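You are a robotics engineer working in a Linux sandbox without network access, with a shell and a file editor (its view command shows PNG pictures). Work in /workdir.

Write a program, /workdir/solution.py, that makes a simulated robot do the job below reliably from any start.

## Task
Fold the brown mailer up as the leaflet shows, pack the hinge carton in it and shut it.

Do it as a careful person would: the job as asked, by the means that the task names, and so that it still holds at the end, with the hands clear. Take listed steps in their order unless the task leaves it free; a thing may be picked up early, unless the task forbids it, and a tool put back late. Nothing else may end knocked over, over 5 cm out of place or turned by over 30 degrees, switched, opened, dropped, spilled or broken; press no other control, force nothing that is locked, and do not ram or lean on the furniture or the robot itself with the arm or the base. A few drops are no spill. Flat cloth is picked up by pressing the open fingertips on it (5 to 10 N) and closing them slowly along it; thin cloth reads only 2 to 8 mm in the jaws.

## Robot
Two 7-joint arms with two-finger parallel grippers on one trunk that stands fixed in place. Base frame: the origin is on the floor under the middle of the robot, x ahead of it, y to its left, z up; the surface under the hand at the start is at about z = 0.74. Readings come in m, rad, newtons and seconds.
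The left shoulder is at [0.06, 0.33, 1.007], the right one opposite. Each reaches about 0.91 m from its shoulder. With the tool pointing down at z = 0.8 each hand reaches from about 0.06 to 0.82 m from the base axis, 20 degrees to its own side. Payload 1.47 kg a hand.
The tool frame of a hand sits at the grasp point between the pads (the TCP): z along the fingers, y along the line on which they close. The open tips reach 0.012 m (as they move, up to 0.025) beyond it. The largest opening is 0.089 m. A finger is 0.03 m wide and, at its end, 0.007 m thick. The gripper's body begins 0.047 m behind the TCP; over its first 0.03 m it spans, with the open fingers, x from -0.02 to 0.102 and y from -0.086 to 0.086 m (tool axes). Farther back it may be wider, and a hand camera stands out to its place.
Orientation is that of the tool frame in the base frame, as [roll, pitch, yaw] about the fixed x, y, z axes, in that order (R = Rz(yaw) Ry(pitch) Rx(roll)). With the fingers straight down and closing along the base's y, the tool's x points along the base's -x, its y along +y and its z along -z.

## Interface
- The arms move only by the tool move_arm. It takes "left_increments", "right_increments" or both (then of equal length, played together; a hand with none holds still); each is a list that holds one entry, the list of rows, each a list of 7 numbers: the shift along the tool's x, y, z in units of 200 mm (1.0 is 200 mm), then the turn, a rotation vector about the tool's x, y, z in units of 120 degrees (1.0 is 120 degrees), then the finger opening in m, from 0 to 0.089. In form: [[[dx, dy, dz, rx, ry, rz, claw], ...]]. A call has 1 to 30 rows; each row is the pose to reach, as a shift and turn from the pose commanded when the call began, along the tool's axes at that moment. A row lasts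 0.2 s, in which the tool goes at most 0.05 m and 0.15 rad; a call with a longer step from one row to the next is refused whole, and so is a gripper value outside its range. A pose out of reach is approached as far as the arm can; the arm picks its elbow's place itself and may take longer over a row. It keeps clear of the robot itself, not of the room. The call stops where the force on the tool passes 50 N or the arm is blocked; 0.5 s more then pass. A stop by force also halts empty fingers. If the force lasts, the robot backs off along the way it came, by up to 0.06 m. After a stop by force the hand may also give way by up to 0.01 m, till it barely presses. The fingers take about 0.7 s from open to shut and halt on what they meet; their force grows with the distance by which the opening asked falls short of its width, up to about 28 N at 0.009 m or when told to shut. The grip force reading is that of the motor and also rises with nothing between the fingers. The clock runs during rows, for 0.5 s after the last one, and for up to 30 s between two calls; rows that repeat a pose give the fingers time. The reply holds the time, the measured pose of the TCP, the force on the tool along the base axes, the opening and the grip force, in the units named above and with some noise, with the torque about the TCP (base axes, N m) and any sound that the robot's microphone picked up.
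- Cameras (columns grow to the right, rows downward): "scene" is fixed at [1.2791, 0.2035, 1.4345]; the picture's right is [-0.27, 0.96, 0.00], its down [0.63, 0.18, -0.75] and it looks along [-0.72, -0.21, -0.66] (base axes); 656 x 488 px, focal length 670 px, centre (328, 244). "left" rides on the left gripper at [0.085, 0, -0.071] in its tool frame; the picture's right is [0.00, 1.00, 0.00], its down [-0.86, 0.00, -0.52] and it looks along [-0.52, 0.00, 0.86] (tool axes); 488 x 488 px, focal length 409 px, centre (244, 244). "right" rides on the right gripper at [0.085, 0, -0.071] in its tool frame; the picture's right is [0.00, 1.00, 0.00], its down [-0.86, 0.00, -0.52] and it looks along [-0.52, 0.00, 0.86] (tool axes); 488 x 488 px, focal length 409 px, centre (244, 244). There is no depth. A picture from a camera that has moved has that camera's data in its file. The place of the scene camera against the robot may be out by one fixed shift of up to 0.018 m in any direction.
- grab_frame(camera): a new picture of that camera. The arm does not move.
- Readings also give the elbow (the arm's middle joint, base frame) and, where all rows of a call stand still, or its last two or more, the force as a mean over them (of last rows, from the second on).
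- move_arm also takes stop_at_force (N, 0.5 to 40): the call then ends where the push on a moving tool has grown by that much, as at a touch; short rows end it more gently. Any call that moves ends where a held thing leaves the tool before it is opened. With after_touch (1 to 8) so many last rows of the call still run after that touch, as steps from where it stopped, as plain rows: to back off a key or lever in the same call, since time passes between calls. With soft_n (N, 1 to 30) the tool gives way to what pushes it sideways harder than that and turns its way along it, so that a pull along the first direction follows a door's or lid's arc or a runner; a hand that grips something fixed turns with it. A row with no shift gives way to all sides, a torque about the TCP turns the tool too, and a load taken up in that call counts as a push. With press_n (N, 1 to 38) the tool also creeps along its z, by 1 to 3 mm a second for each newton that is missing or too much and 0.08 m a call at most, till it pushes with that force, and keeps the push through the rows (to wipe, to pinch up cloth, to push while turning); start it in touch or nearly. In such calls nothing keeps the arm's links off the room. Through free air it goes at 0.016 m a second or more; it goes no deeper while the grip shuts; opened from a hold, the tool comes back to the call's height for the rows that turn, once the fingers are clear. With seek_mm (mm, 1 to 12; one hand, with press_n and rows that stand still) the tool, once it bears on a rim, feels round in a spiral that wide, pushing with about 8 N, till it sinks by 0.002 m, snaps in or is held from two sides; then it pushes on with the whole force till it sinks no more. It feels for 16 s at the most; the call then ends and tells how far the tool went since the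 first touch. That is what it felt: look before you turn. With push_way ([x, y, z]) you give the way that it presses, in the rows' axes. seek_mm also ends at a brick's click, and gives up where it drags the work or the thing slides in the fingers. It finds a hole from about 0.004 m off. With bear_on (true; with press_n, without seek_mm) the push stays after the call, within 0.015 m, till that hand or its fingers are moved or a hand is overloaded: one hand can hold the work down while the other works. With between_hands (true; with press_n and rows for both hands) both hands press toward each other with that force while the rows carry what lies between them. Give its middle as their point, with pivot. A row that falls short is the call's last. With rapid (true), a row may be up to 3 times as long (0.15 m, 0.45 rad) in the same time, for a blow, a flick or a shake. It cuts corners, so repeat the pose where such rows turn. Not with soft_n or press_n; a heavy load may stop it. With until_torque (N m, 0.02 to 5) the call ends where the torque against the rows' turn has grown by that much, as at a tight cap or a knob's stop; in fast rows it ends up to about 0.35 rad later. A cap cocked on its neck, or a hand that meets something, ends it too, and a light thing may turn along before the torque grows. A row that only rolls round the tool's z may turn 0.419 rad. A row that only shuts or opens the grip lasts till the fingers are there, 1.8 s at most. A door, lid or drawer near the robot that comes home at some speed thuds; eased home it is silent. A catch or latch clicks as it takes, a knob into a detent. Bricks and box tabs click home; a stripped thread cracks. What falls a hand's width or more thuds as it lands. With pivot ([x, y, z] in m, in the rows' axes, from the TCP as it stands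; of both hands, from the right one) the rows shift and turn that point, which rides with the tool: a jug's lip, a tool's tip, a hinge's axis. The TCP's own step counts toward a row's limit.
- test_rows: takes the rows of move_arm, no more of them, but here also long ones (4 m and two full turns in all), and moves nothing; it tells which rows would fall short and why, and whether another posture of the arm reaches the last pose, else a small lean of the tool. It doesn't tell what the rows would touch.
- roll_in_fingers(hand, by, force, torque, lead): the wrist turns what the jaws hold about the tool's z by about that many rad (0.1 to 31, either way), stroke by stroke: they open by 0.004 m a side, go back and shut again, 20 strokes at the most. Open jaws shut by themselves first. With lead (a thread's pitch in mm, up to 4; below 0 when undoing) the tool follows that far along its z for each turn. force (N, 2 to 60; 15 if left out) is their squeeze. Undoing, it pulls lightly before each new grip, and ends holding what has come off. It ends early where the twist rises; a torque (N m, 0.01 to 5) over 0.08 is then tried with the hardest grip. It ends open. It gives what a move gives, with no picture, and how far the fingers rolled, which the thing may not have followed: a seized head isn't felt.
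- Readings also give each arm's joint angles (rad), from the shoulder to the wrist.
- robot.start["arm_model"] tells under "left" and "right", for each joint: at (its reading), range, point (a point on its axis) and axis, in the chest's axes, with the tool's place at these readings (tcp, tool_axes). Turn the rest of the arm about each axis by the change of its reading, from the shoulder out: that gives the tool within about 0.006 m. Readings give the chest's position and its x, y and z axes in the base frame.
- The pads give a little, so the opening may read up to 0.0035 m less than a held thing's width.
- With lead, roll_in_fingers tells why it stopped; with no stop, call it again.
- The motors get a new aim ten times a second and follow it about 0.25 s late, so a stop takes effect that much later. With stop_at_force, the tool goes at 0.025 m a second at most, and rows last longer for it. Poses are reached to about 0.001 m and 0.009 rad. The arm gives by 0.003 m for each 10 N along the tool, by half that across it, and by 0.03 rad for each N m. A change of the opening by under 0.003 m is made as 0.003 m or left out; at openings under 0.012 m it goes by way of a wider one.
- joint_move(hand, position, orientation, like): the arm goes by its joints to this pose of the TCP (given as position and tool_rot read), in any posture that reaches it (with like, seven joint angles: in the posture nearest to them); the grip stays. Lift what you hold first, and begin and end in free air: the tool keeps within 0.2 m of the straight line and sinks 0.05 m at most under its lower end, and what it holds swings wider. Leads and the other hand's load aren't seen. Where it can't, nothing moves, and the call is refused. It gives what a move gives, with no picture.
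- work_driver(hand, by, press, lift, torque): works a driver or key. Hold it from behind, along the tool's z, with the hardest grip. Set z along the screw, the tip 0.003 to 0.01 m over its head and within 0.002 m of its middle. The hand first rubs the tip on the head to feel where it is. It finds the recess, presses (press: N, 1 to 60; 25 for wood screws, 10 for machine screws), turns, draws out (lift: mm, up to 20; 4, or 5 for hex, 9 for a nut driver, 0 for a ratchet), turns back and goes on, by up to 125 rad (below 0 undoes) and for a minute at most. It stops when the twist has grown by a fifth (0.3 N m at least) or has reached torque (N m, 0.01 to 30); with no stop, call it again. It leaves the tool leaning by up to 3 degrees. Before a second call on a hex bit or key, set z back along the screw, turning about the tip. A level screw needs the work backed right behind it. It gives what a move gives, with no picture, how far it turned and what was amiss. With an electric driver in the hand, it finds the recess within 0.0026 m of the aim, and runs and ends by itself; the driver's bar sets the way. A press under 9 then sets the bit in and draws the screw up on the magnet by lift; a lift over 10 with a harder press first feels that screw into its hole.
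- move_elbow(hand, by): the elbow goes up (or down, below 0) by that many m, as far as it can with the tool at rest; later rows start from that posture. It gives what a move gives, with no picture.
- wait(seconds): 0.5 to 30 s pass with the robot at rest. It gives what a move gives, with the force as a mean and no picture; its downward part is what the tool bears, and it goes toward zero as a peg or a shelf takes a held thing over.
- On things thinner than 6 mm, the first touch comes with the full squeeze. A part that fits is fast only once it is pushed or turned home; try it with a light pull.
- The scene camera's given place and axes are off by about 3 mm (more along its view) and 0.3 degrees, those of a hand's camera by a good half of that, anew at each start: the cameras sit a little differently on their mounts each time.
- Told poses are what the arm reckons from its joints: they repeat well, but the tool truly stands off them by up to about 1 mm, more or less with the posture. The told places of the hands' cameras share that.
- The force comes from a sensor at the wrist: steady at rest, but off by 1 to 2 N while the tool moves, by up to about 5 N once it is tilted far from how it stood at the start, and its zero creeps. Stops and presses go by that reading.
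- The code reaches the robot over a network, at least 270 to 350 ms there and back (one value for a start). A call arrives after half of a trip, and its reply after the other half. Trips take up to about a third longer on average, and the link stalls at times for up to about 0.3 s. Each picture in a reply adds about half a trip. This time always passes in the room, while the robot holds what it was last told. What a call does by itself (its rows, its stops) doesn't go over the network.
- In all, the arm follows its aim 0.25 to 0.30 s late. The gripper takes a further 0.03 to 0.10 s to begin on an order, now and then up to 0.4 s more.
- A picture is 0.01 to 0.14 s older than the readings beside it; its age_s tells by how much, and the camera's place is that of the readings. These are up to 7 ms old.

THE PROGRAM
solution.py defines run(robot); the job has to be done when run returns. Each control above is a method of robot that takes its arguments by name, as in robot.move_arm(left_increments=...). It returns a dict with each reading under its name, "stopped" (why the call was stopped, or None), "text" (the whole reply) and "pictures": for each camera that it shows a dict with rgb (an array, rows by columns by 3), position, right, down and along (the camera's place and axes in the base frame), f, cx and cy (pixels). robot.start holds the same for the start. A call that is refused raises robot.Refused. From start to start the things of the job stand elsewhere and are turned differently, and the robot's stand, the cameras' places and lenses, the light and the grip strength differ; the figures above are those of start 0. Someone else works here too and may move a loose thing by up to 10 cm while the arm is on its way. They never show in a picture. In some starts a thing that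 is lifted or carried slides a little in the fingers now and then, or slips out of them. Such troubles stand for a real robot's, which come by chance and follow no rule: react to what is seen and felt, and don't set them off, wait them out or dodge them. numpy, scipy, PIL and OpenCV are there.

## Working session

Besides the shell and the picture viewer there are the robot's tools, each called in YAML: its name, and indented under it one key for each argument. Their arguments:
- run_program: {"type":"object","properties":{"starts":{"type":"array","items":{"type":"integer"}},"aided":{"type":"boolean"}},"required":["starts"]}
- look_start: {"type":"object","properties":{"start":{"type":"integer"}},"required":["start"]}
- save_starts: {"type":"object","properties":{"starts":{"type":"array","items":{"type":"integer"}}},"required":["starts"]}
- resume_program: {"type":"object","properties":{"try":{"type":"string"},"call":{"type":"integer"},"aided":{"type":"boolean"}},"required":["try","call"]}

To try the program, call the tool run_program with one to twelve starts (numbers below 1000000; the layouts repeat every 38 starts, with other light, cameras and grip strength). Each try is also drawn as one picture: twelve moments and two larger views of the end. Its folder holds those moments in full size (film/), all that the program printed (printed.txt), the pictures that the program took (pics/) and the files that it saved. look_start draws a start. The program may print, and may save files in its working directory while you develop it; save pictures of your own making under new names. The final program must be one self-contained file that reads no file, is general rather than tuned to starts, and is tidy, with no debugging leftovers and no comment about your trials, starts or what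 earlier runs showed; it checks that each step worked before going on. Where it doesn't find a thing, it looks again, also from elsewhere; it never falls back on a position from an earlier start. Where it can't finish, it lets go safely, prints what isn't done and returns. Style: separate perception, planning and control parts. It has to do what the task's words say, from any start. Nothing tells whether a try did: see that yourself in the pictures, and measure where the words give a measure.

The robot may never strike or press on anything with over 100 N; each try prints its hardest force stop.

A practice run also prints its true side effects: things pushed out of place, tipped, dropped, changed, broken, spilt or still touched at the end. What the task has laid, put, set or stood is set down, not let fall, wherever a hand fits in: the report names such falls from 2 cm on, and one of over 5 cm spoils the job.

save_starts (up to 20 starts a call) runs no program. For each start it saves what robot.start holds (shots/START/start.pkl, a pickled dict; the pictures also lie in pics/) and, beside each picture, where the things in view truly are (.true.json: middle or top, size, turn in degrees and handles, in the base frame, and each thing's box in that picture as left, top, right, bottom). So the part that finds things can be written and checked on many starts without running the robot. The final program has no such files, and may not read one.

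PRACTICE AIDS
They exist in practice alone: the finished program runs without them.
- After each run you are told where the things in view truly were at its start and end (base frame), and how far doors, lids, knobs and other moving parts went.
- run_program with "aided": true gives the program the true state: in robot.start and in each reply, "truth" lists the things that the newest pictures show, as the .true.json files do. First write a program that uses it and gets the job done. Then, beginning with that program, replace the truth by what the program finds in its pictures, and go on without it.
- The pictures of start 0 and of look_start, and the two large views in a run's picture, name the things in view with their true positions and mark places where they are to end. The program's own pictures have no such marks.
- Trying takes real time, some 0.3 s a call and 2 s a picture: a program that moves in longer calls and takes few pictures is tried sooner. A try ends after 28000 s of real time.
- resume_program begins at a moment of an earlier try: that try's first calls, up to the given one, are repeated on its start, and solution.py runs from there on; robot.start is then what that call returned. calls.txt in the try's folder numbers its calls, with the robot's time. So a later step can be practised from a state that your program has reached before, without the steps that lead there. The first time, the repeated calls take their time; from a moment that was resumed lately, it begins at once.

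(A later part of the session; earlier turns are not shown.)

```bash
cd /workdir && cat src/e_strokes.py src/f_planner.py
```

```text
# ----------------------------------------------------------------------------------------------
# Planning, first part: the strokes of the fingers, as stops in the mailer's frame.
# ----------------------------------------------------------------------------------------------

JAW = 45.0
TIP_CORNERS = np.array([(sx * (8 + 7 * cos(t)), sy * PAD, 7 * sin(t) - 7)
                        for sx in (1, -1) for sy in (1, -1) for t in steps(0, 90, 15)]
                       + [(sx * 8.5, sy * 13, -8) for sx in (1, -1) for sy in (1, -1)])


def leaning(toward, lean):
    """The z axis of a tool whose top leans toward a level direction."""
    return -cos(lean) * Z - sin(lean) * unit(toward)


def drawn_back(one, distance, opening=None):
    return one[0] @ shift(-distance * Z), one[1] if opening is None else opening


def raised(one, height, opening=None):
    return shift(height * Z) @ one[0], one[1] if opening is None else opening


def edge_at(point, way, lean, x, opening, offset):
    """Jaws that close along `way` and lean toward it; `offset` from their middle, the tip is at `point`."""
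    rotation = axes(leaning(way, lean), x)
    return stop(point, rotation[:, 2], x, opening, (0, np.sign(rotation[:, 1] @ way) * offset, 0))


def poke(point, normal, z, x):
    """Shut fingers that touch a face with this outward normal, their middle over `point`."""
    depth = -(TIP_CORNERS @ (axes(z, x).T @ normal)).min()
    return stop(point + depth * normal, z, x)


def pin(point, toward, lean, x):
    """Shut fingers just over a spot of flat card on which they are to lean."""
    return poke(np.array([*point, CARD + 1.5]), Z, leaning(toward, lean), x)


def wall_grip(end, place=30.0, lean=25.0, flip=1):
    """Jaws shut on the front wall, near one end and leaning away from the other."""
    return stop(np.array([end * place, HALF_WIDTH, 18]), leaning(end * X, lean), flip * end * X, CARD)[0], 0.0


def front_blade(place, flip, y, z, lean=0.0):
    return edge_at(np.array([place, y, z]), Y, lean, flip * X, 0.0, -PAD)


def pry(stop_at, root, length, give):
    """Lifts the edge of a flat panel by friction, far enough that it stays off the table afterwards."""
    radius = length - give
    return ([stop_at(root + radius * cos(angle), radius * sin(angle) - 1) for angle in (*steps(0, 24, 2.5), *steps(29, 70, 5))]
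            + [stop_at(root + length * cos(angle) + gap, length * sin(angle)) for angle, gap in ((60, 3), (45, 8), (30, 16))])


def front_stroke(place, flip, root=HALF_WIDTH):
    """Slips under the raised edge of the front wall and pushes the wall well past upright."""
    def under(angle):
        return front_blade(place, flip, root + 44 * cos(angle), CARD / 2 + 44 * sin(angle),
                           np.interp(angle, [15, 45], [30, 45]))

    entry = [front_blade(place, flip, root + out, up, 30)
             for out, up in ((64, 26), (60, 9), (54, 8.5), (51, 8.5), (48, 8.5), (45.5, 8.5))]
    angles = (*steps(10, 50, 5), *steps(57, 146, 7), 146, 146, *steps(132, 62, 14))
    return entry + [under(angle) for angle in angles] + [raised(under(62), 90)]


def floor_tilt(grip):
    """Swings the floor up about the back wall's crease by the grip on the front wall."""
    return [(turn(X, angle, (0, -HALF_WIDTH, CARD / 2)) @ turn(X, -0.29 * angle, (0, HALF_WIDTH, CARD / 2)) @ grip[0],
             grip[1]) for angle in steps(0, 76, 5)]


def back_hook(mailer, place, flip, angle, load=1.0, gap=0.0):
    """Open jaws over the end of the tuck, with the back wall at this angle."""
    lid = mailer.angles['lid'] + load * np.interp(angle - mailer.angles['back'], [0, 45], [0, 8])
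    panel = mailer.copy({'back': angle, 'lid': lid, 'tuck': 0.27 * lid}).panel('tuck')
    end = apply(panel, (place, TUCK_END, 0))
    point = end - (1.4 + gap) * Y - 20 * Z if panel[1, 1] > 0 else end + 20 * panel[:3, 1] + Y
    return edge_at(point, -Y, 7, flip * X, JAW, JAW / 2)


def back_stroke(mailer, place, flip):
    """Hooks the end of the tuck and draws the back wall, with the lid on it, well past upright."""
    begin = mailer.angles['back']
    entry = back_hook(mailer, place, flip, begin, gap=20)
    leave = back_hook(mailer, place, flip, 72, 0, 12)
    return ([raised(entry, 70), entry]
            + [back_hook(mailer, place, flip, angle) for angle in (*steps(begin, 140, 5), 140)]
            + [back_hook(mailer, place, flip, angle, 0) for angle in steps(134, 72, 8)]
            + [leave, raised(leave, 70)])


def ear_poke(mailer, wall, end, angle, gap=0.0):
    side = 1 if wall == 'front' else -1
    sway = np.interp(angle, [0, 20, 60, 90, 120, 157], [0, 14, 10, 2, -3, -6]) if wall == 'back' else 0
    panel = mailer.panel(wall, mailer.angles[wall] + sway)
    out, inward, up = end * X, panel[:3, 2], side * panel[:3, 1]
    along, normal = cos(angle) * out + sin(angle) * inward, sin(angle) * out - cos(angle) * inward
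    if wall == 'back':
        marks = [0, 60, 90, 120, 157]
        z = -unit(Z + np.interp(angle, marks, [0.72, 0.72, 0.68, 0.5, 0.3]) * out
                  + np.interp(angle, marks, [-0.1, 0.3, 0.45, 0.48, 0.5]) * Y)
    else:
        z = -unit(up + np.interp(angle, [100, 157], [0.45, 0.3]) * out)
    point = (apply(panel, (end * EAR_HINGE, side * HALF_WIDTH, CARD / 2)) + 23 * up
             + np.interp(angle, [0, 90, 146], [33, 31, 33]) * along + (CARD / 2 + gap) * normal)
    return poke(point, normal, z, out)


def ear_stroke(mailer, wall, end, top=172):
    """Pushes an ear nearly flat against its wall, so that it springs back to square."""
    begin = max(0.0, mailer.angles[wall + ' ear', end] - 10)
    entry, leave = ear_poke(mailer, wall, end, begin, 8), ear_poke(mailer, wall, end, 75, 4)
    there = [ear_poke(mailer, wall, end, angle) for angle in (*steps(begin, top, 8), top)]
    back = [ear_poke(mailer, wall, end, angle) for angle in steps(145, 85, 15)]
    return [drawn_back(entry, 110), entry] + there, back + [leave, drawn_back(leave, 110)]


def side_blade(end, place, out, up, lean=0.0):
    return edge_at(np.array([end * out, place, up]), end * X, lean, Y, 0.0, -PAD)


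def side_under(end, angle, radius=94.0, root=HALF_LENGTH):
    return side_blade(end, 25, root + radius * cos(angle), radius * sin(angle),
                      np.interp(angle, [7, 22, 85, 98], [0, 36, 42, 35]))


def side_lift(end, root=HALF_LENGTH, give=3.0, low=0.0):
    """Lifts the edge of a side by friction, leans in under it and pushes the outer wall upright."""
    length = SIDE_END - HALF_LENGTH - give
    there = [raised(side_under(end, angle, np.interp(angle, [0, 7, 22, 30], [length, length - 0.6, 95, 94]), root),
                    low * cos(angle)) for angle in (*steps(0, 22, 1.25), *steps(25, 98, 4))]
    leave = side_under(end, 20, 122, root)
    return there, [side_under(end, angle, 94, root) for angle in steps(86, 22, 13)] + [leave, raised(leave, 90)]


def side_scoop(end):
    """Slips under a side that has been lifted before and pushes the outer wall upright again."""
    entry = side_under(end, 18, 122)
    return [raised(entry, 90), entry] + [side_under(end, angle) for angle in steps(18, 98, 6)]


def side_roll(end, root=HALF_LENGTH):
    """Rolls the inner wall over with one finger, and ends with open jaws down on both sides of the double wall."""
    stroke, way = [], end * X
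    course = ([(roll, 0) for roll in steps(24, 78, 6)] + [(78, share) for share in steps(0.3, 1, 0.14)]
              + [(roll, 1) for roll in steps(78, 135, 4)])
    for roll, share in course:
        top = min(roll - 12, 95)
        panel = Mailer(0, 0, 0, {('outer', end): 90, ('top', end): top, ('inner', end): roll - top}).panel(('inner', end))
        lean = np.interp(roll, [20, 78, 110, 135], [32, 0, 8, 0])
        point = apply(panel, (end * (INNER_HINGE + np.interp(roll, [20, 78, 100, 135], [38, 30, 32, 46])),
                              np.interp(roll, [20, 78], [25, 13]), 0))
        if roll < 90 + lean:
            point = point + PAD * (cos(lean) * way - sin(lean) * Z)
        opening = share * ((HALF_LENGTH + CARD / 2 - point @ way) / cos(lean) + np.interp(roll, [100, 135], [14, 2]))
        stroke.append(edge_at(point + (root - HALF_LENGTH) * way, way, lean, Y, opening, -opening / 2))
    return stroke + [side_vice(end, stroke[-1][1], up) for up in (14, 10, 6.5)]


def side_vice(end, opening, up=6.5):
    return edge_at(np.array([end * (HALF_LENGTH + CARD / 2), 13, up]), end * X, 0, Y, opening, opening / 2)


def notch_finger(end, angle, depth):
    """Shut fingers on the slanted edge of a back ear, with the back wall at this angle."""
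    up, out = cos(angle) * -Y + sin(angle) * Z, sin(angle) * Y + cos(angle) * Z
    corner = (end * EAR_HINGE, -HALF_WIDTH, CARD / 2) + (48 - 0.53 * depth) * out + (41.5 - 0.85 * depth) * up
    return stop(corner, leaning(Y, 8), Y, 0.0, (-8, 0, -7))


def notch_stroke(mailer, end):
    """Draws the back wall upright by an ear, and ends in the notch between that ear and the front one."""
    begin = mailer.angles['back']
    above = notch_finger(end, begin, -8)
    return ([raised(above, 80), above] + [notch_finger(end, begin, depth) for depth in (-3, 0, 3)]
            + [notch_finger(end, angle, 6) for angle in steps(begin, 85, 3)])


def tuck_grip(mailer, end, angle, flip):
    """Jaws shut on the tuck from one side."""
    panel = mailer.panel('tuck', angle)
    return stop(apply(panel, (end * 50, TUCK_HINGE - 26, CARD / 2)), -end * X, flip * panel[:3, 1], CARD)[0], 0.0


def wing_jaw(mailer, end, angle, rise, flip, gap=0.0):
    """Open jaws from the side: one finger is on the wing, the other behind the lid."""
    panel = mailer.panel('lid')
    out, up, inward = end * X, -panel[:3, 1], panel[:3, 2]
    point = (apply(panel, (end * WING_HINGE, LID_HINGE - 42, CARD / 2))
             + np.interp(angle, [0, 90, 160], [33, 32, 30]) * (cos(angle) * out + sin(angle) * inward)
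             + (CARD / 2 + gap) * (sin(angle) * out - cos(angle) * inward) - PAD * (angle < 90) * inward)
    opening = JAW if angle < 100 else min(JAW, (point - panel[:3, 3]) @ inward)
    z = -cos(rise) * out - sin(rise) * up
    rotation = axes(z, flip * up)
    corner = (8 * flip, np.sign(rotation[:, 1] @ inward) * opening / 2, -7) - 7 * rotation.T @ out
    return stop(point, z, flip * up, opening, corner)


def wing_stroke(mailer, end, rise, flip):
    """Pushes a wing round and pinches it nearly flat against the lid, so that it springs back to square."""
    begin = max(0.0, mailer.angles['wing', end] - 15)
    entry, leave = wing_jaw(mailer, end, begin, rise, flip, 9), wing_jaw(mailer, end, 70, rise, flip, 6)
    angles = (*steps(begin, 162, 9), 162, 162, *steps(150, 80, 14))
    return ([drawn_back(entry, 70), entry] + [wing_jaw(mailer, end, angle, rise, flip) for angle in angles]
            + [leave, drawn_back(leave, 70)])


# ----------------------------------------------------------------------------------------------
# Planning, second part: what the arms can reach and what they have to keep clear of.
# A rating of 1 or more means room enough, and one under 0 a collision.
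# ----------------------------------------------------------------------------------------------

class Block:
    """A box-shaped thing in the room."""

    def __init__(self, frame, size):
        self.frame, self.half = frame, np.asarray(size, float) / 2

    def distance(self, points):
        excess = abs(apply(inverse(self.frame), points)) - self.half
        return np.linalg.norm(np.maximum(excess, 0), axis=1) + np.minimum(excess.max(axis=1), 0)


def gripper_balls(frame, opening):
    """Balls (x, y, z, radius) that roughly fill the gripper; the fingers come first."""
    tip, half = finger_reach(opening), opening / 2
    balls = [(0, side * (half + out), tip - back, radius)
             for out, back, radius in ((4, 10, 10), (7, 30, 13), (25, 64, 22)) for side in (1, -1)]
    balls += [(5, 25, -75, 30), (5, -25, -75, 30), (0, 0, -125, 45), (0, 0, -185, 45), (0, 0, -247, 46),
              (-36, 0, -99, 24), (55, 0, -90, 14), (93, 0, -80, 28)]
    balls = np.array(balls, float)
    return np.column_stack([apply(frame, balls[:, :3]), balls[:, 3]])


def arm_balls(kinematics, joints, opening):
    tool, points, _ = kinematics.forward(joints)
    links = [np.column_stack([np.linspace(first, last, count), np.full(count, radius)])
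             for first, last, count, radius in ((points[1], points[3], 5, 58), (points[3], points[4], 8, 50),
                                                (points[4], apply(tool, (0, 0, -247)), 3, 48))]
    return np.vstack([gripper_balls(tool, opening), *links])


def gap_between(balls, others):
    distances = np.linalg.norm(balls[:, None, :3] - others[None, :, :3], axis=2)
    return (distances - balls[:, 3:] - others[:, 3]).min()


def card_balls(mailer):
    rims = [np.linspace(rim, np.roll(rim, 1, axis=0), 4, endpoint=False).reshape(-1, 3)
            for rim in map(mailer.outline, PANELS)]
    points = np.vstack(rims)
    return np.column_stack([points, np.full(len(points), CARD)])


def thinned(stops):
    """The stops that differ enough to be worth a check."""
    kept = [stops[0]]
    for one in stops[1:-1]:
        step = inverse(kept[-1][0]) @ one[0]
        if np.linalg.norm(step[:3, 3]) > 30 or np.trace(step[:3, :3]) < 1 + 2 * cos(9):
            kept.append(one)
    return kept + stops[1:][-1:]


def best(options, rate):
    """The first option with room enough, or else the one with the most room."""
    rated = []
    for option in options:
        rated.append((rate(option), option))
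        if rated[-1][0] >= 1:
            break
    rating, option = max(rated, key=lambda pair: pair[0])
    if rating < 0:
        raise Trouble('there is no room for the arms')
    return option


class Planner:
    def __init__(self, arms, things):
        self.arms, self.things = arms, things

    def body(self, hand):
        return arm_balls(self.arms.kinematics[hand], self.arms.joints(hand), self.arms.opening(hand))

    def room(self, balls, ignore=()):
        """The least gap between balls and the things on the table."""
        return min([(block.distance(balls[:, :3]) - balls[:, 3]).min()
                    for name, block in self.things.items() if name not in ignore], default=np.inf)

    def sweep(self, hand, stops, onward=False, ignore=()):
        """Rates one arm on its way along stops, and gives the balls that it fills at each."""
        kinematics, stops = self.arms.kinematics[hand], thinned(stops)
        frames = [frame for frame, _ in stops]
        track = kinematics.follow(self.arms.joints(hand), frames) if onward else kinematics.track(frames)
        if track is None:
            return -np.inf, None
        bodies = [arm_balls(kinematics, joints, opening) for joints, (_, opening) in zip(track, stops)]
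        lowest = min((body[4:, 2] - body[4:, 3]).min() for body in bodies) - TABLE
        return min((kinematics.margin(track) - 0.08) / 0.22, kinematics.slack(track) / 20, (lowest + 2) / 6,
                   self.room(np.vstack(bodies), ignore) / 25), bodies

    def rate(self, hand, stops, other=None, ignore=()):
        """Rates a stroke while the other arm fills the balls `other`."""
        rating, bodies = self.sweep(hand, stops, ignore=ignore)
        if rating < 0 or other is None:
            return rating
        return min(rating, (gap_between(np.vstack(bodies), other) + 5) / 20)

    @staticmethod
    def slide(mailer, station):
        """Places of the mailer on its way to a station: it goes away from the leaflet before it turns."""
        turning = wrap(station.yaw - mailer.yaw)
        way = np.hypot(station.x - mailer.x, station.y - mailer.y)
        places = []
        for share in steps(0, 1, 1 / max(2, way / 15, abs(turning) / 4)):
            along, about = min(1, share / 0.4), max(0, (share - 0.2) / 0.8)
            places.append(Mailer(mailer.x + along * (station.x - mailer.x), mailer.y + along * (station.y - mailer.y),
                                 mailer.yaw + about * turning, mailer.angles))
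        return places

    def rate_slide(self, hand, grip, mailer, station, then=(), onward=True):
        """Rates sliding the mailer to a station by a grip, and gives the balls that the arm fills last."""
        places = self.slide(mailer, station)
        stops = [(place.frame @ grip[0], grip[1]) for place in places] + moved(station.frame, then)
        rating, bodies = self.sweep(hand, stops, onward)
        if rating < 0:
            return rating, None
        gaps = [self.room(card_balls(place)) for place in places[::2] + [station]]
        return min(rating, gaps[-1] / 15, 1 + (min(gaps) - min(gaps[0] - 2, 15)) / 15), bodies[-1]

    def stations(self, mailer, here=True):
        """Places for the mailer clear of the leaflet, with its lid toward the robot; the likeliest first."""
        if here:
            yield mailer
        y = self.things['leaflet'].frame[1, 3] + 372
        offsets = [(dx, dy, turning) for dx in (0, -40, 40) for dy in (0, 20) for turning in (0, -15, 15, -30, 30)]
        for dx, dy, turning in sorted(offsets, key=lambda one: abs(one[0]) / 35 + one[1] / 11 + abs(one[2]) / 15):
            yield Mailer(480 + dx, y + dy, -90 + turning, mailer.angles)

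    def route(self, hand, goal, mailer, ignore=()):
        """Joints by way of which an arm gets to the joints `goal` without touching anything."""
        kinematics, begin = self.arms.kinematics[hand], self.arms.joints(hand)
        others = np.vstack([self.body(other_hand(hand)), card_balls(mailer)])

        def lifted(joints):
            tool = kinematics.forward(joints)[0]
            return kinematics.solve(shift(max(40, TABLE + 330 - tool[2, 3]) * Z) @ tool, joints)[0]

        def gaps(joints):
            body = arm_balls(kinematics, joints, self.arms.opening(hand))
            return [self.room(body, ignore), gap_between(body, others), (body[:, 2] - body[:, 3]).min() - TABLE]

        needed = np.minimum(30, np.minimum(gaps(begin), gaps(goal)) - 3)

        def rate(route):
            along = [gaps(joints) for first, last in zip([begin, *route], route)
                     for joints in np.linspace(first, last, 4 + int(abs(last - first).max() / 0.15))]
            return 1 + ((np.min(along, axis=0) - needed) / np.maximum(needed, 10)).min()

        rest = kinematics.track([rest_pose(hand)])[0]
        out, into = lifted(begin), lifted(goal)
        return best([[goal], [out, goal], [into, goal], [out, into, goal], [rest, goal], [out, rest, into, goal]], rate)


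def other_hand(hand):
    return HANDS[hand == 'left']


def rest_pose(hand):
    return pose(axes(-Z, X), (400, 380 if hand == 'left' else -380, TABLE + 370))
```

```bash
cd /workdir && cat src/g_job.py dev/aid.py dev/e13.py dev/off.py dev/fake.py dev/ops.py mk.sh
```

```text
# ----------------------------------------------------------------------------------------------
# Control. With the lid toward the robot, each hand works on the end of the mailer on its side
# while the other holds the front wall.
# ----------------------------------------------------------------------------------------------

WORKER = {1: 'right', -1: 'left'}


class Job:
    def __init__(self, arms, eyes):
        self.arms, self.eyes = arms, eyes
        self.mailer, things = eyes.survey()
        self.planner = Planner(arms, things)
        self.grips = {}

    # Moves that all steps share. Their stops are in the mailer's frame.

    def look(self):
        self.mailer = self.eyes.mailer(self.mailer)

    def placed(self, stops):
        return moved(self.mailer.frame, stops)

    def travel(self, hand, stops, ignore=()):
        """Takes a free hand to the first of these stops (base frame) in a posture that suits them all."""
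        kinematics = self.arms.kinematics[hand]
        track = kinematics.track([frame for frame, _ in thinned(stops)])
        if track is None:
            raise Trouble('the hand cannot get there')
        if abs(stops[0][1] - self.arms.told[hand][1]) > 3:
            self.arms.play(hand, [(self.arms.told[hand][0], stops[0][1])])
        for joints in self.planner.route(hand, track[0], self.mailer, ignore):
            frame = stops[0][0] if np.array_equal(joints, track[0]) else kinematics.forward(joints)[0]
            self.arms.jump(hand, frame, joints)

    def reach(self, hand, stops):
        self.travel(hand, self.placed(stops))

    def stroke(self, hand, stops, **options):
        self.arms.move(hand, self.placed(stops), **options)

    def where(self, hand):
        """The told stop of a hand, in the mailer's frame."""
        return inverse(self.mailer.frame) @ self.arms.told[hand][0], self.arms.told[hand][1]

    def push(self, hand):
        return self.mailer.frame[:3, :3].T @ self.arms.force(hand)

    def bear_on(self, hand, spot, force):
        self.reach(hand, [raised(spot, 110), spot])
        self.stroke(hand, [raised(spot, 12), spot])
        self.arms.bear(hand, force)

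    def ease_off(self, hand):
        here = inverse(self.mailer.frame) @ self.arms.tool(hand), self.arms.told[hand][1]
        self.stroke(hand, [here, here, raised(here, 12), raised(here, 120)])

    def take_hold(self, hand, grip, then=()):
        """Grips the front wall, which may lean outward."""
        aside = shift(30 * cos(self.mailer.angles['front']) * Y)
        opening = 24.0 if self.grips else 44.0
        entry = [(aside @ drawn_back(grip, distance)[0], opening) for distance in (120, 50, 0)]
        self.travel(hand, self.placed(entry) + list(then))
        self.stroke(hand, entry[1:] + [(grip[0], opening * share) for share in (0.7, 0.45, 0.2, 0, 0)])
        if not 0.3 < self.arms.opening(hand) < 5:
            raise Trouble('the front wall is not in the jaws')
        self.grips[hand] = grip

    def let_go(self, hand):
        del self.grips[hand]
        here = self.where(hand)[0], 20.0 if self.grips else 32.0
        self.stroke(hand, [here] * 3 + [drawn_back(here, 120)])

    def hand_over(self, hand, place=30.0):
        """Has this hand hold the front wall in place of the other."""
        if hand not in self.grips:
            self.take_hold(hand, wall_grip(1 if hand == WORKER[1] else -1, place))
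        if other_hand(hand) in self.grips:
            self.let_go(other_hand(hand))

    def slide_to(self, station):
        if station is not self.mailer:
            (hand, grip), = self.grips.items()
            stops = [(place.frame @ grip[0], grip[1]) for place in self.planner.slide(self.mailer, station)]
            self.arms.move(hand, stops)
            self.mailer = station
            self.look()

    def set_up(self, hand, strokes):
        """Slides the mailer to where the hand has room for one of these strokes, and says for which."""
        holder = other_hand(hand)

        def rate(option):
            station, variant = option
            rating, body = self.planner.rate_slide(holder, self.grips[holder], self.mailer, station)
            return min(rating, self.planner.rate(hand, moved(station.frame, strokes[variant]), body))

        station, variant = best(itertools.product(self.planner.stations(self.mailer), strokes), rate)
        self.slide_to(station)
        return variant

    def feel_edge(self, hand, stop_at, way, reach, force):
        """Presses a fingertip on an edge that lies about `reach` out along `way`.

        Gives how far out the edge truly lies, by how much the two arms give under the force, and the height
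        of the tip, which is on the table or, beyond the table's rim, a little lower.
        """
        def place(frame):
            return apply(inverse(self.mailer.frame), frame[:3, 3])

        def lag():
            return place(self.arms.tool(hand)) - place(self.arms.told[hand][0])

        self.stroke(hand, [stop_at(reach + 14, up) for up in (20, 8, 4, 0, -4)])
        low = -4.5 + lag()[2]
        self.stroke(hand, [stop_at(reach + 9, low)], stride=4)
        free, holder = self.push(hand) @ way, place(self.arms.tool(other_hand(hand)))
        reach -= force / 2.2
        for _ in range(7):
            self.stroke(hand, [stop_at(reach, low)], stride=4)
            felt = self.push(hand) @ way - free
            if abs(felt - force) < 0.17 * force:
                give = (lag() + holder - place(self.arms.tool(other_hand(hand)))) @ way
                return reach + give, give, low
            reach -= np.clip((force - felt) / 1.8, -4, 5)
        raise Trouble('the edge of the card is not where it was seen')

    # The steps of the leaflet.

    def fold_front(self):
        def whole(place, flip):
            return [front_blade(place, flip, 115, 110), front_blade(place, flip, 110, 0)] + front_stroke(place, flip)

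        place, flip = best(itertools.product((30, -30), (1, -1)),
                           lambda option: self.planner.rate('left', self.placed(whole(*option))))
        swept = np.vstack(self.planner.sweep('left', self.placed(whole(place, flip)))[1])
        spots = [pin((place, -15), bearing(toward), lean, bearing(toward + roll))
                 for lean, rolls in ((20, (0, 90, -90)), (33, (90, -90)), (45, (90, -90)))
                 for toward in (-90, -125, -155) for roll in rolls]
        spot = best(spots, lambda one: self.planner.rate('right', self.placed([raised(one, 110), one]), swept))
        self.reach('left', whole(place, flip))
        self.bear_on('right', spot, 26)
        blade = functools.partial(front_blade, place, flip)
        edge, give = self.feel_edge('left', blade, Y, HALF_WIDTH + WALL, 14, 1.8)
        self.stroke('left', pry(blade, edge - WALL, WALL, give))
        self.stroke('left', front_stroke(place, flip, edge - WALL))
        self.ease_off('right')
        self.look()

    def break_back(self):
        """Starts the back wall's crease: the wall is pinned and the floor swung up."""
        spots = [pin((55, -75), bearing(toward), 42, bearing(toward + roll)) for toward in (-30, -55) for roll in (-90, 90)]
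        grips = [wall_grip(-1, 30, lean, flip) for lean in (10, 30) for flip in (-1, 1)]

        def rate(option):
            station, grip = option
            rating, body = self.planner.rate_slide('left', grip, self.mailer, station, floor_tilt(grip), False)
            return min(rating, rate_spot(station, spots[0], body))

        def rate_spot(station, spot, body):
            return self.planner.rate('right', moved(station.frame, [raised(spot, 110), spot]), body)

        station, grip = best(itertools.product(self.planner.stations(self.mailer, False), grips), rate)
        self.travel('right', [(rest_pose('right'), 0.0)])
        self.take_hold('left', grip, [(place.frame @ grip[0], 0.0) for place in self.planner.slide(self.mailer, station)]
                       + moved(station.frame, floor_tilt(grip)))
        self.slide_to(station)
        tilt = floor_tilt(grip)
        self.bear_on('right', spots[0], 24)
        self.stroke('left', tilt + tilt[:5:-2] + [tilt[6]])
        self.ease_off('right')
        self.stroke('left', tilt[5::-1])
        self.look()

    def fold_back(self):
        spots = [pin((122, 10), X, 45, roll * Y) for roll in (1, -1)]

        def rate(option):
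            station, flip, spot = option
            rating, _ = self.planner.rate_slide('left', self.grips['left'], self.mailer, station)
            pinning, bodies = self.planner.sweep('right', moved(station.frame, [raised(spot, 110), spot]))
            if min(rating, pinning) < 0:
                return -1
            stroke = moved(station.frame, back_stroke(self.mailer, 35, flip))
            return min(rating, pinning, self.planner.rate('left', stroke, bodies[-1]))

        station, flip, spot = best(itertools.product(self.planner.stations(self.mailer), (-1,), spots), rate)
        self.slide_to(station)
        self.bear_on('right', spot, 18)
        self.let_go('left')
        stroke = back_stroke(self.mailer, 35, flip)
        self.reach('left', stroke)
        self.stroke('left', stroke[1:])
        self.look()
        self.take_hold('left', wall_grip(-1))
        self.ease_off('right')

    def fold_ear(self, wall, end):
        hand = WORKER[end]
        self.hand_over(other_hand(hand))
        there, back = ear_stroke(self.mailer, wall, end)
        self.set_up(hand, {0: there + back})
        self.reach(hand, there + back)
        self.stroke(hand, there[1:])
        self.stroke(hand, back)
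        self.look()

    def lift_side(self, end):
        hand = WORKER[end]
        self.hand_over(other_hand(hand))
        blade = functools.partial(side_blade, end, 25)
        whole = [blade(SIDE_END + 14, 90), *sum(side_lift(end), [])]
        self.set_up(hand, {0: whole})
        self.reach(hand, whole)
        edge, give, low = self.feel_edge(hand, blade, end * X, SIDE_END, 6)
        for stroke in side_lift(end, edge - SIDE_END + HALF_LENGTH, give, low):
            self.stroke(hand, stroke)
        self.look()

    def hold_ears(self, end):
        """Keeps both long walls upright with one hand, so that the other is free for the first side."""
        hand = WORKER[end]
        self.hand_over(other_hand(hand))
        stroke = notch_stroke(self.mailer, end)
        self.reach(hand, stroke)
        free = self.push(hand)
        self.stroke(hand, stroke[1:])
        for _ in range(2):
            step = np.clip((self.push(hand) - free - 20 * Z) / 2.2, -4, 4) * (0, 1, 1)
            self.stroke(hand, moved(shift(step), [self.where(hand)]))
        self.let_go(other_hand(hand))
        self.look()

    def roll_side(self, end):
        hand = WORKER[end]
        scoop, roll = side_scoop(end), side_roll(end)
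        self.reach(hand, scoop + roll)
        self.stroke(hand, scoop[1:])
        self.stroke(hand, roll + [(roll[-1][0], 0.0)] * 3)
        loose = roll[-1][0], 80.0
        self.stroke(hand, [loose] * 4 + [raised(loose, 110)])
        self.look()


# ---------------- practice helpers
import pickle, json, time
np.set_printoptions(precision=1,suppress=True,linewidth=200)
TN={'front wall':'front','back wall':'back','lid':'lid','tuck flap':'tuck'}
for e_,w_ in ((1,'left'),(-1,'right')):
    for a_,b_ in (('front ear','front ear'),('back ear','back ear'),('outer wall','outer'),('wall top','top'),('inner wall','inner'),('lid wing','wing')): TN[w_+' '+a_]=(b_,e_)
def short(n): return n if isinstance(n,str) else ''.join(w[0] for w in n[0].split())+('+' if n[1]>0 else '-')
def show(m): return '(%.1f %.1f %.1f) '%(m.x,m.y,m.yaw)+' '.join('%s=%.0f'%(short(k),v) for k,v in m.angles.items() if abs(v)>2.5)
def from_truth(things,old=None):
    T={t['name'].replace('brown mailer ',''):t for t in things}
    m=old.copy() if old else Mailer(0,0,0)
    for k,t in T.items():
        if k in TN: m.angles[TN[k]]=t['now']
    m.tilt=None
    if 'brown mailer' in T:
        t=T['brown mailer']; m.x,m.y,m.yaw=t['centre'][0]*1000,t['centre'][1]*1000,wrap(t['yaw']+180); m.tilt=t['tilt']
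    m.T=T
    return m
def true_things(T,m):
    l=T.get('mailer leaflet',{'centre':[0.62,-0.154,0.873],'yaw':180}); c=T.get('hinge carton')
    out={'leaflet':Block(shift((l['centre'][0]*1e3,l['centre'][1]*1e3+12,873))@turn(Z,wrap(l['yaw'],180))@turn(X,31.8),(420,6,312))}
    if c: out['carton']=Block(shift(np.array(c['centre'])*1e3)@turn(Z,c['yaw']),(100,50,26))
    return out
def first_truth(n):
    th=[]
    for c in ('scene','left','right'):
        d=json.load(open(f'/workdir/shots/{n%38}/pics/000_{c}.true.json')); th+=d if isinstance(d,list) else d.get('things',d)
    return th
class TrueEyes:
    def __init__(s,robot,arms,n): s.r=robot; s.a=arms; s.n=n
    def truth(s,cams=('scene',)):
        return sum((s.r.grab_frame(camera=c).get('truth',[]) for c in cams),[])
    def survey(s):
        m=from_truth(s.truth(('scene','left','right'))); print('survey',show(m)); return m,true_things(from_truth(first_truth(s.n)).T|m.T,m)
    def mailer(s,old,tag=''):
        m=from_truth(s.truth(),old); print('  see',tag,'t=%.0f'%s.a.reply['clock'],'tilt',m.tilt,show(m)); return m
class LoudArms(Arms):
    job=None; loud=True
    def st(s,h):
        m=s.job.mailer; I=inverse(m.frame); T=s.tool(h); g=s.opening(h); txt=s.reply['text']; extra=''
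        for w in ('short','click','thud','crack'):
            if w in txt: extra+=' ['+txt[max(0,txt.find(w)-40):txt.find(w)+40].replace('\n',' ')+']'
        return '%s%s F%s g%.1f'%(h[0],apply(I@T,(0,0,finger_reach(g))),I[:3,:3]@s.force(h),g)+('/%.0fN'%s.reply[h+'_finger_force'] if 5<g<50 else '')+(' STOP '+s.reply['stopped'][:80] if s.reply['stopped'] else '')+extra
    def play(s,h,rows,**o):
        r=Arms.play(s,h,rows,**o)
        if s.loud or r or 'short' in s.reply['text'] or 'click' in s.reply['text']:
            a=s.now(); d=' '.join('%s=%.0f'%(short(k),v) for k,v in a.angles.items() if abs(v-s.last.get(k,0))>1.5); s.last|={k:v for k,v in a.angles.items() if abs(v-s.last.get(k,0))>1.5}
            I=inverse(s.job.mailer.frame); print('   %.0f'%s.reply['clock'],s.st(h),'box',apply(I,a.frame[:3,3])[:2],'%.0f t%s'%(wrap(a.yaw-s.job.mailer.yaw),a.tilt),d)
        return r
    last={}
    seen=None
    def now(s):
        s.seen=from_truth(s.reply.get('truth',[]),s.seen or s.job.mailer); return s.seen
def practice(robot,start=24,grips=None):
    if 'arm_model' not in robot.start:
        robot.start['arm_model']=pickle.load(open('/workdir/shots/%d/start.pkl'%start,'rb'))['arm_model']
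    arms=LoudArms(robot); job=Job(arms,TrueEyes(robot,arms,start)); arms.job=job
    for h in (grips or ()):
        arms.told[h]=(arms.told[h][0],0.0); job.grips[h]=job.where(h)
    return job
def do(job,name,*args,loud=False):
    job.arms.loud=loud; t=time.process_time(); print('--',name,args); getattr(job,name)(*args); print('   cpu %.1f'%(time.process_time()-t))
def chunks(job,hand,stops,n):
    for a in range(0,len(stops),n): job.stroke(hand,stops[a:a+n])
def run(robot):
    j=practice(robot,24); j.arms.loud=True
    end=-1; hand='left'; scoop, roll = side_scoop(end), side_roll(end)
    j.reach(hand,scoop+roll); j.stroke(hand,scoop[1:]); robot.grab_frame(camera='left'); chunks(j,hand,roll,6)
    for g in (32,26,21,17,13,9): j.stroke(hand,[side_vice(end,g)])
    j.stroke(hand,[(side_vice(end,9)[0],0.0)]*4)
    for c in ('left','right'): robot.grab_frame(camera=c)
    j.stroke(hand,[(side_vice(end,9)[0],24.0)]*3)
    loose=side_vice(end,9)[0],80.0
    j.stroke(hand,[loose]*3+[raised(loose,110)]); j.look()
    for c in ('left',): robot.grab_frame(camera=c)
import sys; sys.path.insert(0,'/workdir')
_n=__name__; __name__='off'
exec(open('/workdir/dev/fake.py').read())
def setup(n=24,box=(440,79,-90),angles=None):
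    r=FakeRobot(n); a=Arms(r); j=Job(a,FakeEyes(n)); j.mailer=Mailer(*box,angles); return j
def why(j,hand,stops,other=None,m=None):
    m=m or j.mailer; st=thinned(moved(m.frame,stops)); k=j.arms.kinematics[hand]; tr=k.track([f for f,_ in st])
    if tr is None: return 'unreachable'
    B=[arm_balls(k,q,g) for q,(_,g) in zip(tr,st)]
    s='margin %.2f slack %.0f low %.0f room %.0f'%(k.margin(tr),k.slack(tr),min((b[4:,2]-b[4:,3]).min() for b in B)-TABLE,j.planner.room(np.vstack(B)))
    if other is not None: s+=' other %.0f'%gap_between(np.vstack(B),other)
    return s
def holder(j,hand,one,m=None):
    m=m or j.mailer; k=j.arms.kinematics[hand]; return arm_balls(k,k.track([m.frame@one[0]])[0],one[1])
"""offline dry run: a robot that goes exactly where it is told; the mailer does what is expected"""
import sys,glob; sys.path.insert(0,'/workdir')
exec(''.join(open(f).read() for f in sorted(glob.glob('/workdir/src/[a-y]_*.py'))+['/workdir/dev/aid.py']))
class FakeRobot:
    def __init__(s,n):
        s.start=pickle.load(open('/workdir/shots/%d/start.pkl'%n,'rb')); s.n=n
        s.k={h:Kinematics(s.start,h) for h in HANDS}; s.q={h:np.array(s.start[h+'_joint angles']) for h in HANDS}
        s.T={h:s.k[h].forward(s.q[h])[0] for h in HANDS}; s.g={h:88. for h in HANDS}; s.t=0; s.bad=[]; s.jumps=0
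    def reply(s):
        r=dict(clock=s.t,stopped=None,text='')
        for h in HANDS:
            r[h+'_position']=s.T[h][:3,3]/1e3; r[h+'_tool_rot']=Rotation.from_matrix(s.T[h][:3,:3]).as_euler('xyz'); r[h+'_joint angles']=s.q[h]
            r[h+'_opening']=max(s.g[h],2.5)/1e3; r[h+'_contact_force']=np.zeros(3)
        return r
    def move_arm(s,**k):
        for h in HANDS:
            if h+'_increments' in k:
                T0=s.T[h]; rows=k[h+'_increments'][0]
                for r in rows:
                    s.T[h]=T0@pose(Rotation.from_rotvec(np.radians(120*np.array(r[3:6]))).as_matrix(),200*np.array(r[:3])); s.g[h]=r[6]*1e3
                    s.q[h],e=s.k[h].solve(s.T[h],s.q[h])
                    if e>1: s.bad.append((h,round(e)))
        s.t+=0.2*len(rows)+0.9; return s.reply()
    def joint_move(s,hand,position,orientation,like):
        s.T[hand]=pose(Rotation.from_euler('xyz',orientation).as_matrix(),np.array(position)*1e3); s.q[hand]=np.array(like); s.t+=2.2; s.jumps+=1; return s.reply()
class FakeEyes:
    def __init__(s,n):
        th=[]
        for c in ('scene','left','right'):
            d=json.load(open(f'/workdir/shots/{n}/pics/000_{c}.true.json')); th+=d if isinstance(d,list) else d.get('things',d)
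        s.m=from_truth(th); s.next={}
    def survey(s): return s.m,true_things(s.m.T,s.m)
    def mailer(s,old,*a): return old.copy()
LOG=[]
_best=best
def best(options,rate):
    seen=[]
    def r(o):
        seen.append(rate(o)); return seen[-1]
    try: return _best(options,r)
    finally:
        if max(seen)<0.99: LOG.append('%s:%.2f/%d'%(sys._getframe(1).f_code.co_name,max(seen),len(seen)))
def dry(n,steps_):
    r=FakeRobot(n); a=Arms(r); j=Job(a,FakeEyes(n)); j.feel_edge=lambda hand,stop_at,way,reach,force,st:(j.stroke(hand,[stop_at(reach,-1)]),(reach-force/st,force/1.8))[1]
    out=[]; t=time.time(); last=None
    for name,args,after in steps_:
        LOG.clear()
        try: getattr(j,name)(*args)
        except Trouble as e: out.append('%s%s FAILS %s %s'%(name,args,e,LOG)); break
        j.mailer.angles|=after; p=(round(j.mailer.x),round(j.mailer.y),round(j.mailer.yaw))
        if LOG or r.bad or p!=last: out.append('%s%s%s%s%s'%(name,''.join(str(x)[:2] for x in args),p if p!=last else '',LOG or '',r.bad[:2] or '')); r.bad=[]; last=p
    print(n,'t=%.0f jumps %d cpu %.0f'%(r.t,r.jumps,time.time()-t),' '.join(out),flush=True)
STEPS=[('fold_front',(),{'front':76}),('break_back',(),{'back':29,'front':90}),('fold_back',(),{'back':70})]
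STEPS+=[('fold_ear',(w,e),{(w+' ear',e):86,'back':60}) for e in (1,-1) for w in ('back','front')]
STEPS+=[('roll_side',(e,),{('outer',e):90,('top',e):90,('inner',e):90,'back':86}) for e in (-1,1)]
if __name__=='__main__':
    for n in sys.argv[1:]: dry(int(n),STEPS)
def leaning(toward, lean):
    """tool z for a tool whose top leans by `lean` toward the horizontal way `toward`"""
    return -cos(lean)*Z - sin(lean)*unit(toward)
def blade(point, way, lean, flip):
    """closed fingers, flat side facing -way, top leaning toward +way; leading lower edge at point"""
    x=flip*np.cross(way,Z)
    R=axes(leaning(way,lean),x); side=-np.sign(R[:,1]@way)
    return stop(np.asarray(point,float),R[:,2],x,0.0,(0,side*PAD,0))
def tip_of(a,h,m,way=None):
    T=inverse(m.frame)@a.tool(h); s=0 if way is None else -np.sign(T[:3,1]@way)*PAD
    return apply(T,(0,s,finger_reach(a.told[h][1])))
def pin(D,h,m,point,toward,lean,x,force,g=0.0):
    a=D.a; z=leaning(toward,lean)
    S=lambda d:moved(m.frame,[stop(np.array(point,float)+d*Z,z,x,g)])[0]
    a.jump(h,S(150)[0]); a.move(h,[S(20),S(8+10*sin(lean))]); a.bear(h,force); print('pin',D.st(h,m))
def unpin(D,h,up=120,out=(0,0,0)):
    a=D.a; T,g=a.told[h]; a.move(h,[(shift(30*Z)@T,g),(shift(up*Z+np.array(out))@T,g)]); a.settle(h)
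def touch_edge(D,h,m,way,side,reach,flip,force):
    a=D.a
    S=lambda r,z:moved(m.frame,[blade(way*r+side+z*Z,way,0,flip)])[0]
    a.jump(h,S(reach+12,150)[0]); a.move(h,[S(reach+12,20),S(reach+12,6),S(reach+11,-1)])
    f0=a.force(h); print('down',D.st(h,m))
    r=reach-force/2.0
    for k in range(3):
        a.move(h,[S(r,-1)],stride=4)
        f=(m.frame[:3,:3]@way)@(a.force(h)-f0); edge=tip_of(a,h,m,way)@way
        print('touch %.1f %.1f %.1f'%(r,edge,f),D.st(h,m))
        if abs(f-force)<0.2*force: break
        r-=np.clip((force-f)/1.8,-4,5)
    return edge,edge-r,f
def fold_front(D,w,m,flip,tops=(138,)):
    a=D.a; U=30*X
    edge,give,f=touch_edge(D,w,m,Y,U,102.3,flip,13)
    root=edge-50.8; soft=give/f
    def S(y,z,lean): return moved(m.frame,[blade(U+Y*(root+y)+Z*z,Y,lean,flip)])[0]
    def P(th,r,lean,lead=0): return S(r*cos(th+lead)+1.5*sin(th),1.5+r*sin(th+lead)-1.5*cos(th),lean)
    path=[S(50.8*cos(t)-give*np.interp(t,[0,25,40],[1,1,0.8]),-1+50.8*sin(t),0) for t in steps(0,39,3)]
    a.move(w,path); print(D.st(w,m)); D.see('F39')
    a.move(w,[P(t,44,np.interp(t,[42,62],[0,45]),4) for t in steps(42,62,2.5)]); print(D.st(w,m)); D.see('F62')
    cur=64
    for top in tops:
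        path=[P(t,43,45,3.5) for t in steps(cur,top,4)]
        a.move(w,path+path[-1:]); print(D.st(w,m)); D.see('Ftop')
        path=[P(t,43,45) for t in steps(top,60,8)]; cur=60
        a.move(w,path); D.see('Frest')
    a.move(w,[(shift(100*Z)@path[-1][0],0)])
def grip_wall(D,h,m,u,lean,x,low=15,toward=None):
    a=D.a; z=leaning(X*np.sign(u) if toward is None else toward,lean)
    S=lambda d,g:moved(m.frame,[(shift(-d*z)@stop(np.array([u,HALF_WIDTH,low]),z,x,3)[0],g)])[0]
    a.jump(h,S(130,40)[0]); a.move(h,[S(120,40),S(80,40),S(50,40),S(0,40)]); print('around',D.st(h,m))
    a.move(h,[S(0,g) for g in (30,20,10,0,0,0)]); print('grip',D.st(h,m))
def carry(D,h,m,goal):
    a=D.a; T,g=a.told[h]; rel=inverse(m.frame)@T; path=[]
    dy=wrap(goal.yaw-m.yaw)
    for t in steps(0,1,0.04):
        s=min(1,t/0.5); r=max(0,(t-0.2)/0.8)
        path.append((Mailer(m.x+(goal.x-m.x)*s,m.y+(goal.y-m.y)*s,m.yaw+dy*r).frame@rel,g))
    a.move(h,path); print('carried',D.st(h,goal))
def let_go(D,h,g=36,back=130):
    a=D.a; T,_=a.told[h]
    a.move(h,[(T,g)]*4+[(T@shift(-back*Z),g)]); a.settle(h)
def hook(point, way, lean, flip, g):
    """open fingers; the inner tip edge of the finger on the +way side at point"""
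    x=flip*np.cross(way,Z)
    R=axes(leaning(way,lean),x); side=np.sign(R[:,1]@way)
    return stop(np.asarray(point,float),R[:,2],x,g,(0,side*g/2,0))
def hook_tip(a,h,m,way):
    T=inverse(m.frame)@a.tool(h); g=a.opening(h)
    return apply(T,(0,np.sign(T[:3,1]@way)*g/2,finger_reach(g)))
def chain_end(b):
    lid=np.interp(b,[0,17,35],[0,16,11]); tuck=0.27*lid
    m=Mailer(0,0,0,{'back':b,'lid':lid,'tuck':tuck})
    return apply(m.panel('tuck'),(0,TUCK_END,0)), b+lid+tuck
def tilt_floor(D,h,m,top=76,lag=22):
    a=D.a; T,g=a.told[h]; F=m.frame; rel=inverse(F)@T
    path=[(F@turn(X,t,(0,-HALF_WIDTH,1.5))@turn(X,-lag*t/top,(0,HALF_WIDTH,1.5))@rel,g) for t in steps(0,top,4)]
    a.move(h,path[:7]); print(D.st(h,m)); D.see('tilt24')
    a.move(h,path[7:]); print(D.st(h,m)); D.see('tilt')
    return path
def push_back(D,w,m,tops=(137,),U=-35,g=44):
    a=D.a; b0=m.angles['back']
    def P(b,out=0,load=1):
        lid=m.angles['lid']+load*np.interp(b-b0,[0,45],[0,8])
        c=m.copy({'back':b,'lid':lid,'tuck':0.27*lid}); e=apply(c.panel('tuck'),(U,TUCK_END,0)); d=b+1.27*lid
        p=e+np.array([0,1-2.4-out,-20]) if d<90 else e-20*np.array([0,-cos(d),sin(d)])+Y
        return moved(m.frame,[hook(p,-Y,7,-1,g)])[0]
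    s=P(b0,20); a.jump(w,shift(70*Z)@s[0]); a.move(w,[(shift(50*Z)@s[0],g),s])
    cur=b0
    for top in tops:
        a.move(w,[P(t) for t in steps(cur,top,4)]+[P(top)]); print(top,D.st(w,m),end=' '); D.see('')
        cur=top
    a.move(w,[P(t,0,0) for t in steps(cur,72,6)]+[P(72,12,0)]); D.see('back')
    a.move(w,[(shift((0,0,50))@a.told[w][0],g)]); D.see('free')
TIPPTS=np.array([(sx*(8+7*cos(t)),sy*PAD,-7+7*sin(t)) for sx in (1,-1) for sy in (1,-1) for t in steps(0,90,15)]+[(sx*8.5,sy*13,-8) for sx in (1,-1) for sy in (1,-1)])
def poke(point,normal,z,x):
    """closed fingers touching the face with this outward normal, their middle over point"""
    R=axes(z,x); depth=-(TIPPTS@(R.T@normal)).min()
    return stop(point+depth*normal,z,x)
def ear_stop(m,wall,end,phi,gap=0.0):
    side=1 if wall=='front' else -1
    sway=np.interp(phi,[0,20,60,90,120,157],[0,14,10,2,-3,-6]) if wall=='back' else 0
    W=m.panel(wall,m.angles[wall]+sway); out=end*X; inward=W[:3,2]; up=side*W[:3,1]
    hinge=apply(W,(end*EAR_HINGE,side*HALF_WIDTH,CARD/2))
    along=cos(phi)*out+sin(phi)*inward; normal=sin(phi)*out-cos(phi)*inward
    if wall=='back':
        k=[0,60,90,120,157]
        z=-unit(Z+np.interp(phi,k,[0.72,0.72,0.68,0.5,0.3])*out+np.interp(phi,k,[-0.1,0.3,0.45,0.48,0.5])*Y); x=out
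    else:
        z=-unit(up+np.interp(phi,[100,157],[0.45,0.3])*out); x=out
    return poke(hinge+np.interp(phi,[0,90,146],[33,31,33])*along+23*up+(CARD/2+gap)*normal,normal,z,x)
def wall_grip(end,g=3,u=42,lean=25):
    z=leaning(end*X,lean)
    return stop(np.array([end*u,HALF_WIDTH,18]),z,end*X,3)[0],g
def hold_wall(D,h,m,end):
    a=D.a; T=m.frame@wall_grip(end)[0]
    off=shift(m.frame[:3,1]*5)
    S=lambda d,g:(T@shift(-d*Z),g)
    a.jump(h,S(140,40)[0]); a.move(h,[S(130,44),S(90,44),(off@S(50,44)[0],44),(off@S(0,44)[0],44)])
    a.move(h,[S(0,g) for g in (30,20,10,0,0,0)]); print('hold',D.st(h,m))
def fold_ear(D,w,m,wall,end,tops=(146,),jump=True):
    a=D.a; p0=m.angles[wall+' ear',end]
    S=lambda p,gap=0:moved(m.frame,[ear_stop(m,wall,end,p,gap)])[0]
    s=S(p0,8); up=lambda s,d:(s[0]@shift(-d*Z),0)
    if jump: a.jump(w,up(s,120)[0])
    a.move(w,[up(s,100),up(s,60),s]); cur=p0
    for top in tops:
        a.move(w,[S(p) for p in steps(cur,top,7)]+[S(top)]); print(top,D.st(w,m),end=' '); D.see(''); cur=top
    s=S(75,4)
    a.move(w,[S(p) for p in steps(cur,85,12)]+[s,up(s,100)]); D.see('free')
def jaw(point,way,lean,g,pad=False,x=Y):
    """open fingers closing along way; tip of the finger on the -way side at point (its back edge, or its pad edge)"""
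    R=axes(leaning(way,lean),x); side=-np.sign(R[:,1]@way)
    return stop(np.asarray(point,float),R[:,2],x,g,(0,side*(g/2+(0 if pad else PAD)),0))
def jaw_tip(a,h,m,way):
    T=inverse(m.frame)@a.tool(h); g=a.opening(h)
    return apply(T,(0,-np.sign(T[:3,1]@way)*(g/2+PAD),finger_reach(g)))
def side_state(end,o,A=None,B=None):
    bend=np.interp(o,[0,16,35],[0,10.5,7.5])
    return {('outer',end):o,('top',end):bend if A is None else A,('inner',end):bend if B is None else B}
def side_lift(end,V=26,G=46,edge=SIDE_END,give=3.0):
    way=end*X; out=[]
    for o in list(steps(0,24,1.5))+list(steps(27,90,3.5)):
        ang=side_state(end,o); P=Mailer(0,0,0,ang).panel(('inner',end)); slope=sum(ang.values())
        back=np.interp(slope,[45,62,95],[0,5,10])
        p=apply(P,(end*(SIDE_END-back),V,0))+way*(edge-SIDE_END-give*np.interp(o,[0,30,60],[1,1,0.5]))-Z*np.interp(slope,[0,45,62],[1.5,1.5,0])
        out.append((jaw(p,way,np.interp(slope,[42,65,90,105],[0,42,42,35]),G),ang))
    return out
def side_roll(end,V=26,G=46):
    way=end*X; out=[]
    for b in steps(22,180,7):
        ang=side_state(end,90,b/2,b/2); P=Mailer(0,0,0,ang).panel(('inner',end))
        r=np.interp(b,[20,90,140,180],[38,36,32,33]); lean=np.interp(b,[20,90,135,180],[35,25,14,0])
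        p=apply(P,(end*(INNER_HINGE+r),np.interp(b,[20,90],[V,10]),0))
        R=axes(leaning(way,lean),Y); ty=R[:,1]*np.sign(R[:,1]@way)
        if b<90+lean: p=p+PAD*ty
        g=G if b<90 else min(G,(HALF_LENGTH+CARD/2-p@way)/cos(lean))
        out.append((jaw(p,way,lean,g,True),ang))
    return out
def tuck_grip(m,end,angle,flip=1,el=0,g=3):
    P=m.panel('tuck',angle); up=-P[:3,1]
    z=-end*X*cos(el)-up*sin(el)
    return stop(apply(P,(end*50,TUCK_HINGE-26,CARD/2)),z,flip*up,3)[0],g
def wing_stop(m,end,phi,el=32,G=44,gap=0.0):
    L=m.panel('lid'); out=end*X; up=-L[:3,1]; n=L[:3,2]
    r=np.interp(phi,[0,90,160],[34,33,30])
    p=apply(L,(end*WING_HINGE,LID_HINGE-40,CARD/2))+r*(cos(phi)*out+sin(phi)*n)+(CARD/2+gap)*(sin(phi)*out-cos(phi)*n)
    if phi<90: p=p-PAD*n
    depth=(p-apply(L,(0,LID_HINGE,0)))@n
    g=G if phi<100 else min(G,depth)
    z=-out*cos(el)-up*sin(el); R=axes(z,up)
    corner=np.array([8,0,-7])+7*(R.T@-out)+np.array([0,np.sign(R[:,1]@n)*g/2,0])
    return stop(p,z,up,g,corner),g
def close_stop(lid,tuck,r,lean,g=50):
    P=Mailer(0,0,0,{'back':90,'lid':lid,'tuck':tuck}).panel('tuck'); n=-P[:3,2]
    z=leaning(Y,lean); R=axes(z,Y); d=R.T@-n
    return stop(apply(P,(0,TUCK_HINGE-r,0)),z,Y,g,np.array([np.sign(d[0])*8,0,-7])+7*d)
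def side_press(end):
    return stop(np.array([end*(HALF_LENGTH+CARD/2),15,54.2]),leaning(end*X,20),end*X,0,(-5,0,0))
#!/bin/sh
cd /workdir; cat src/[a-y]_*.py dev/aid.py dev/$1.py > solution.py; python -c "import solution"
```

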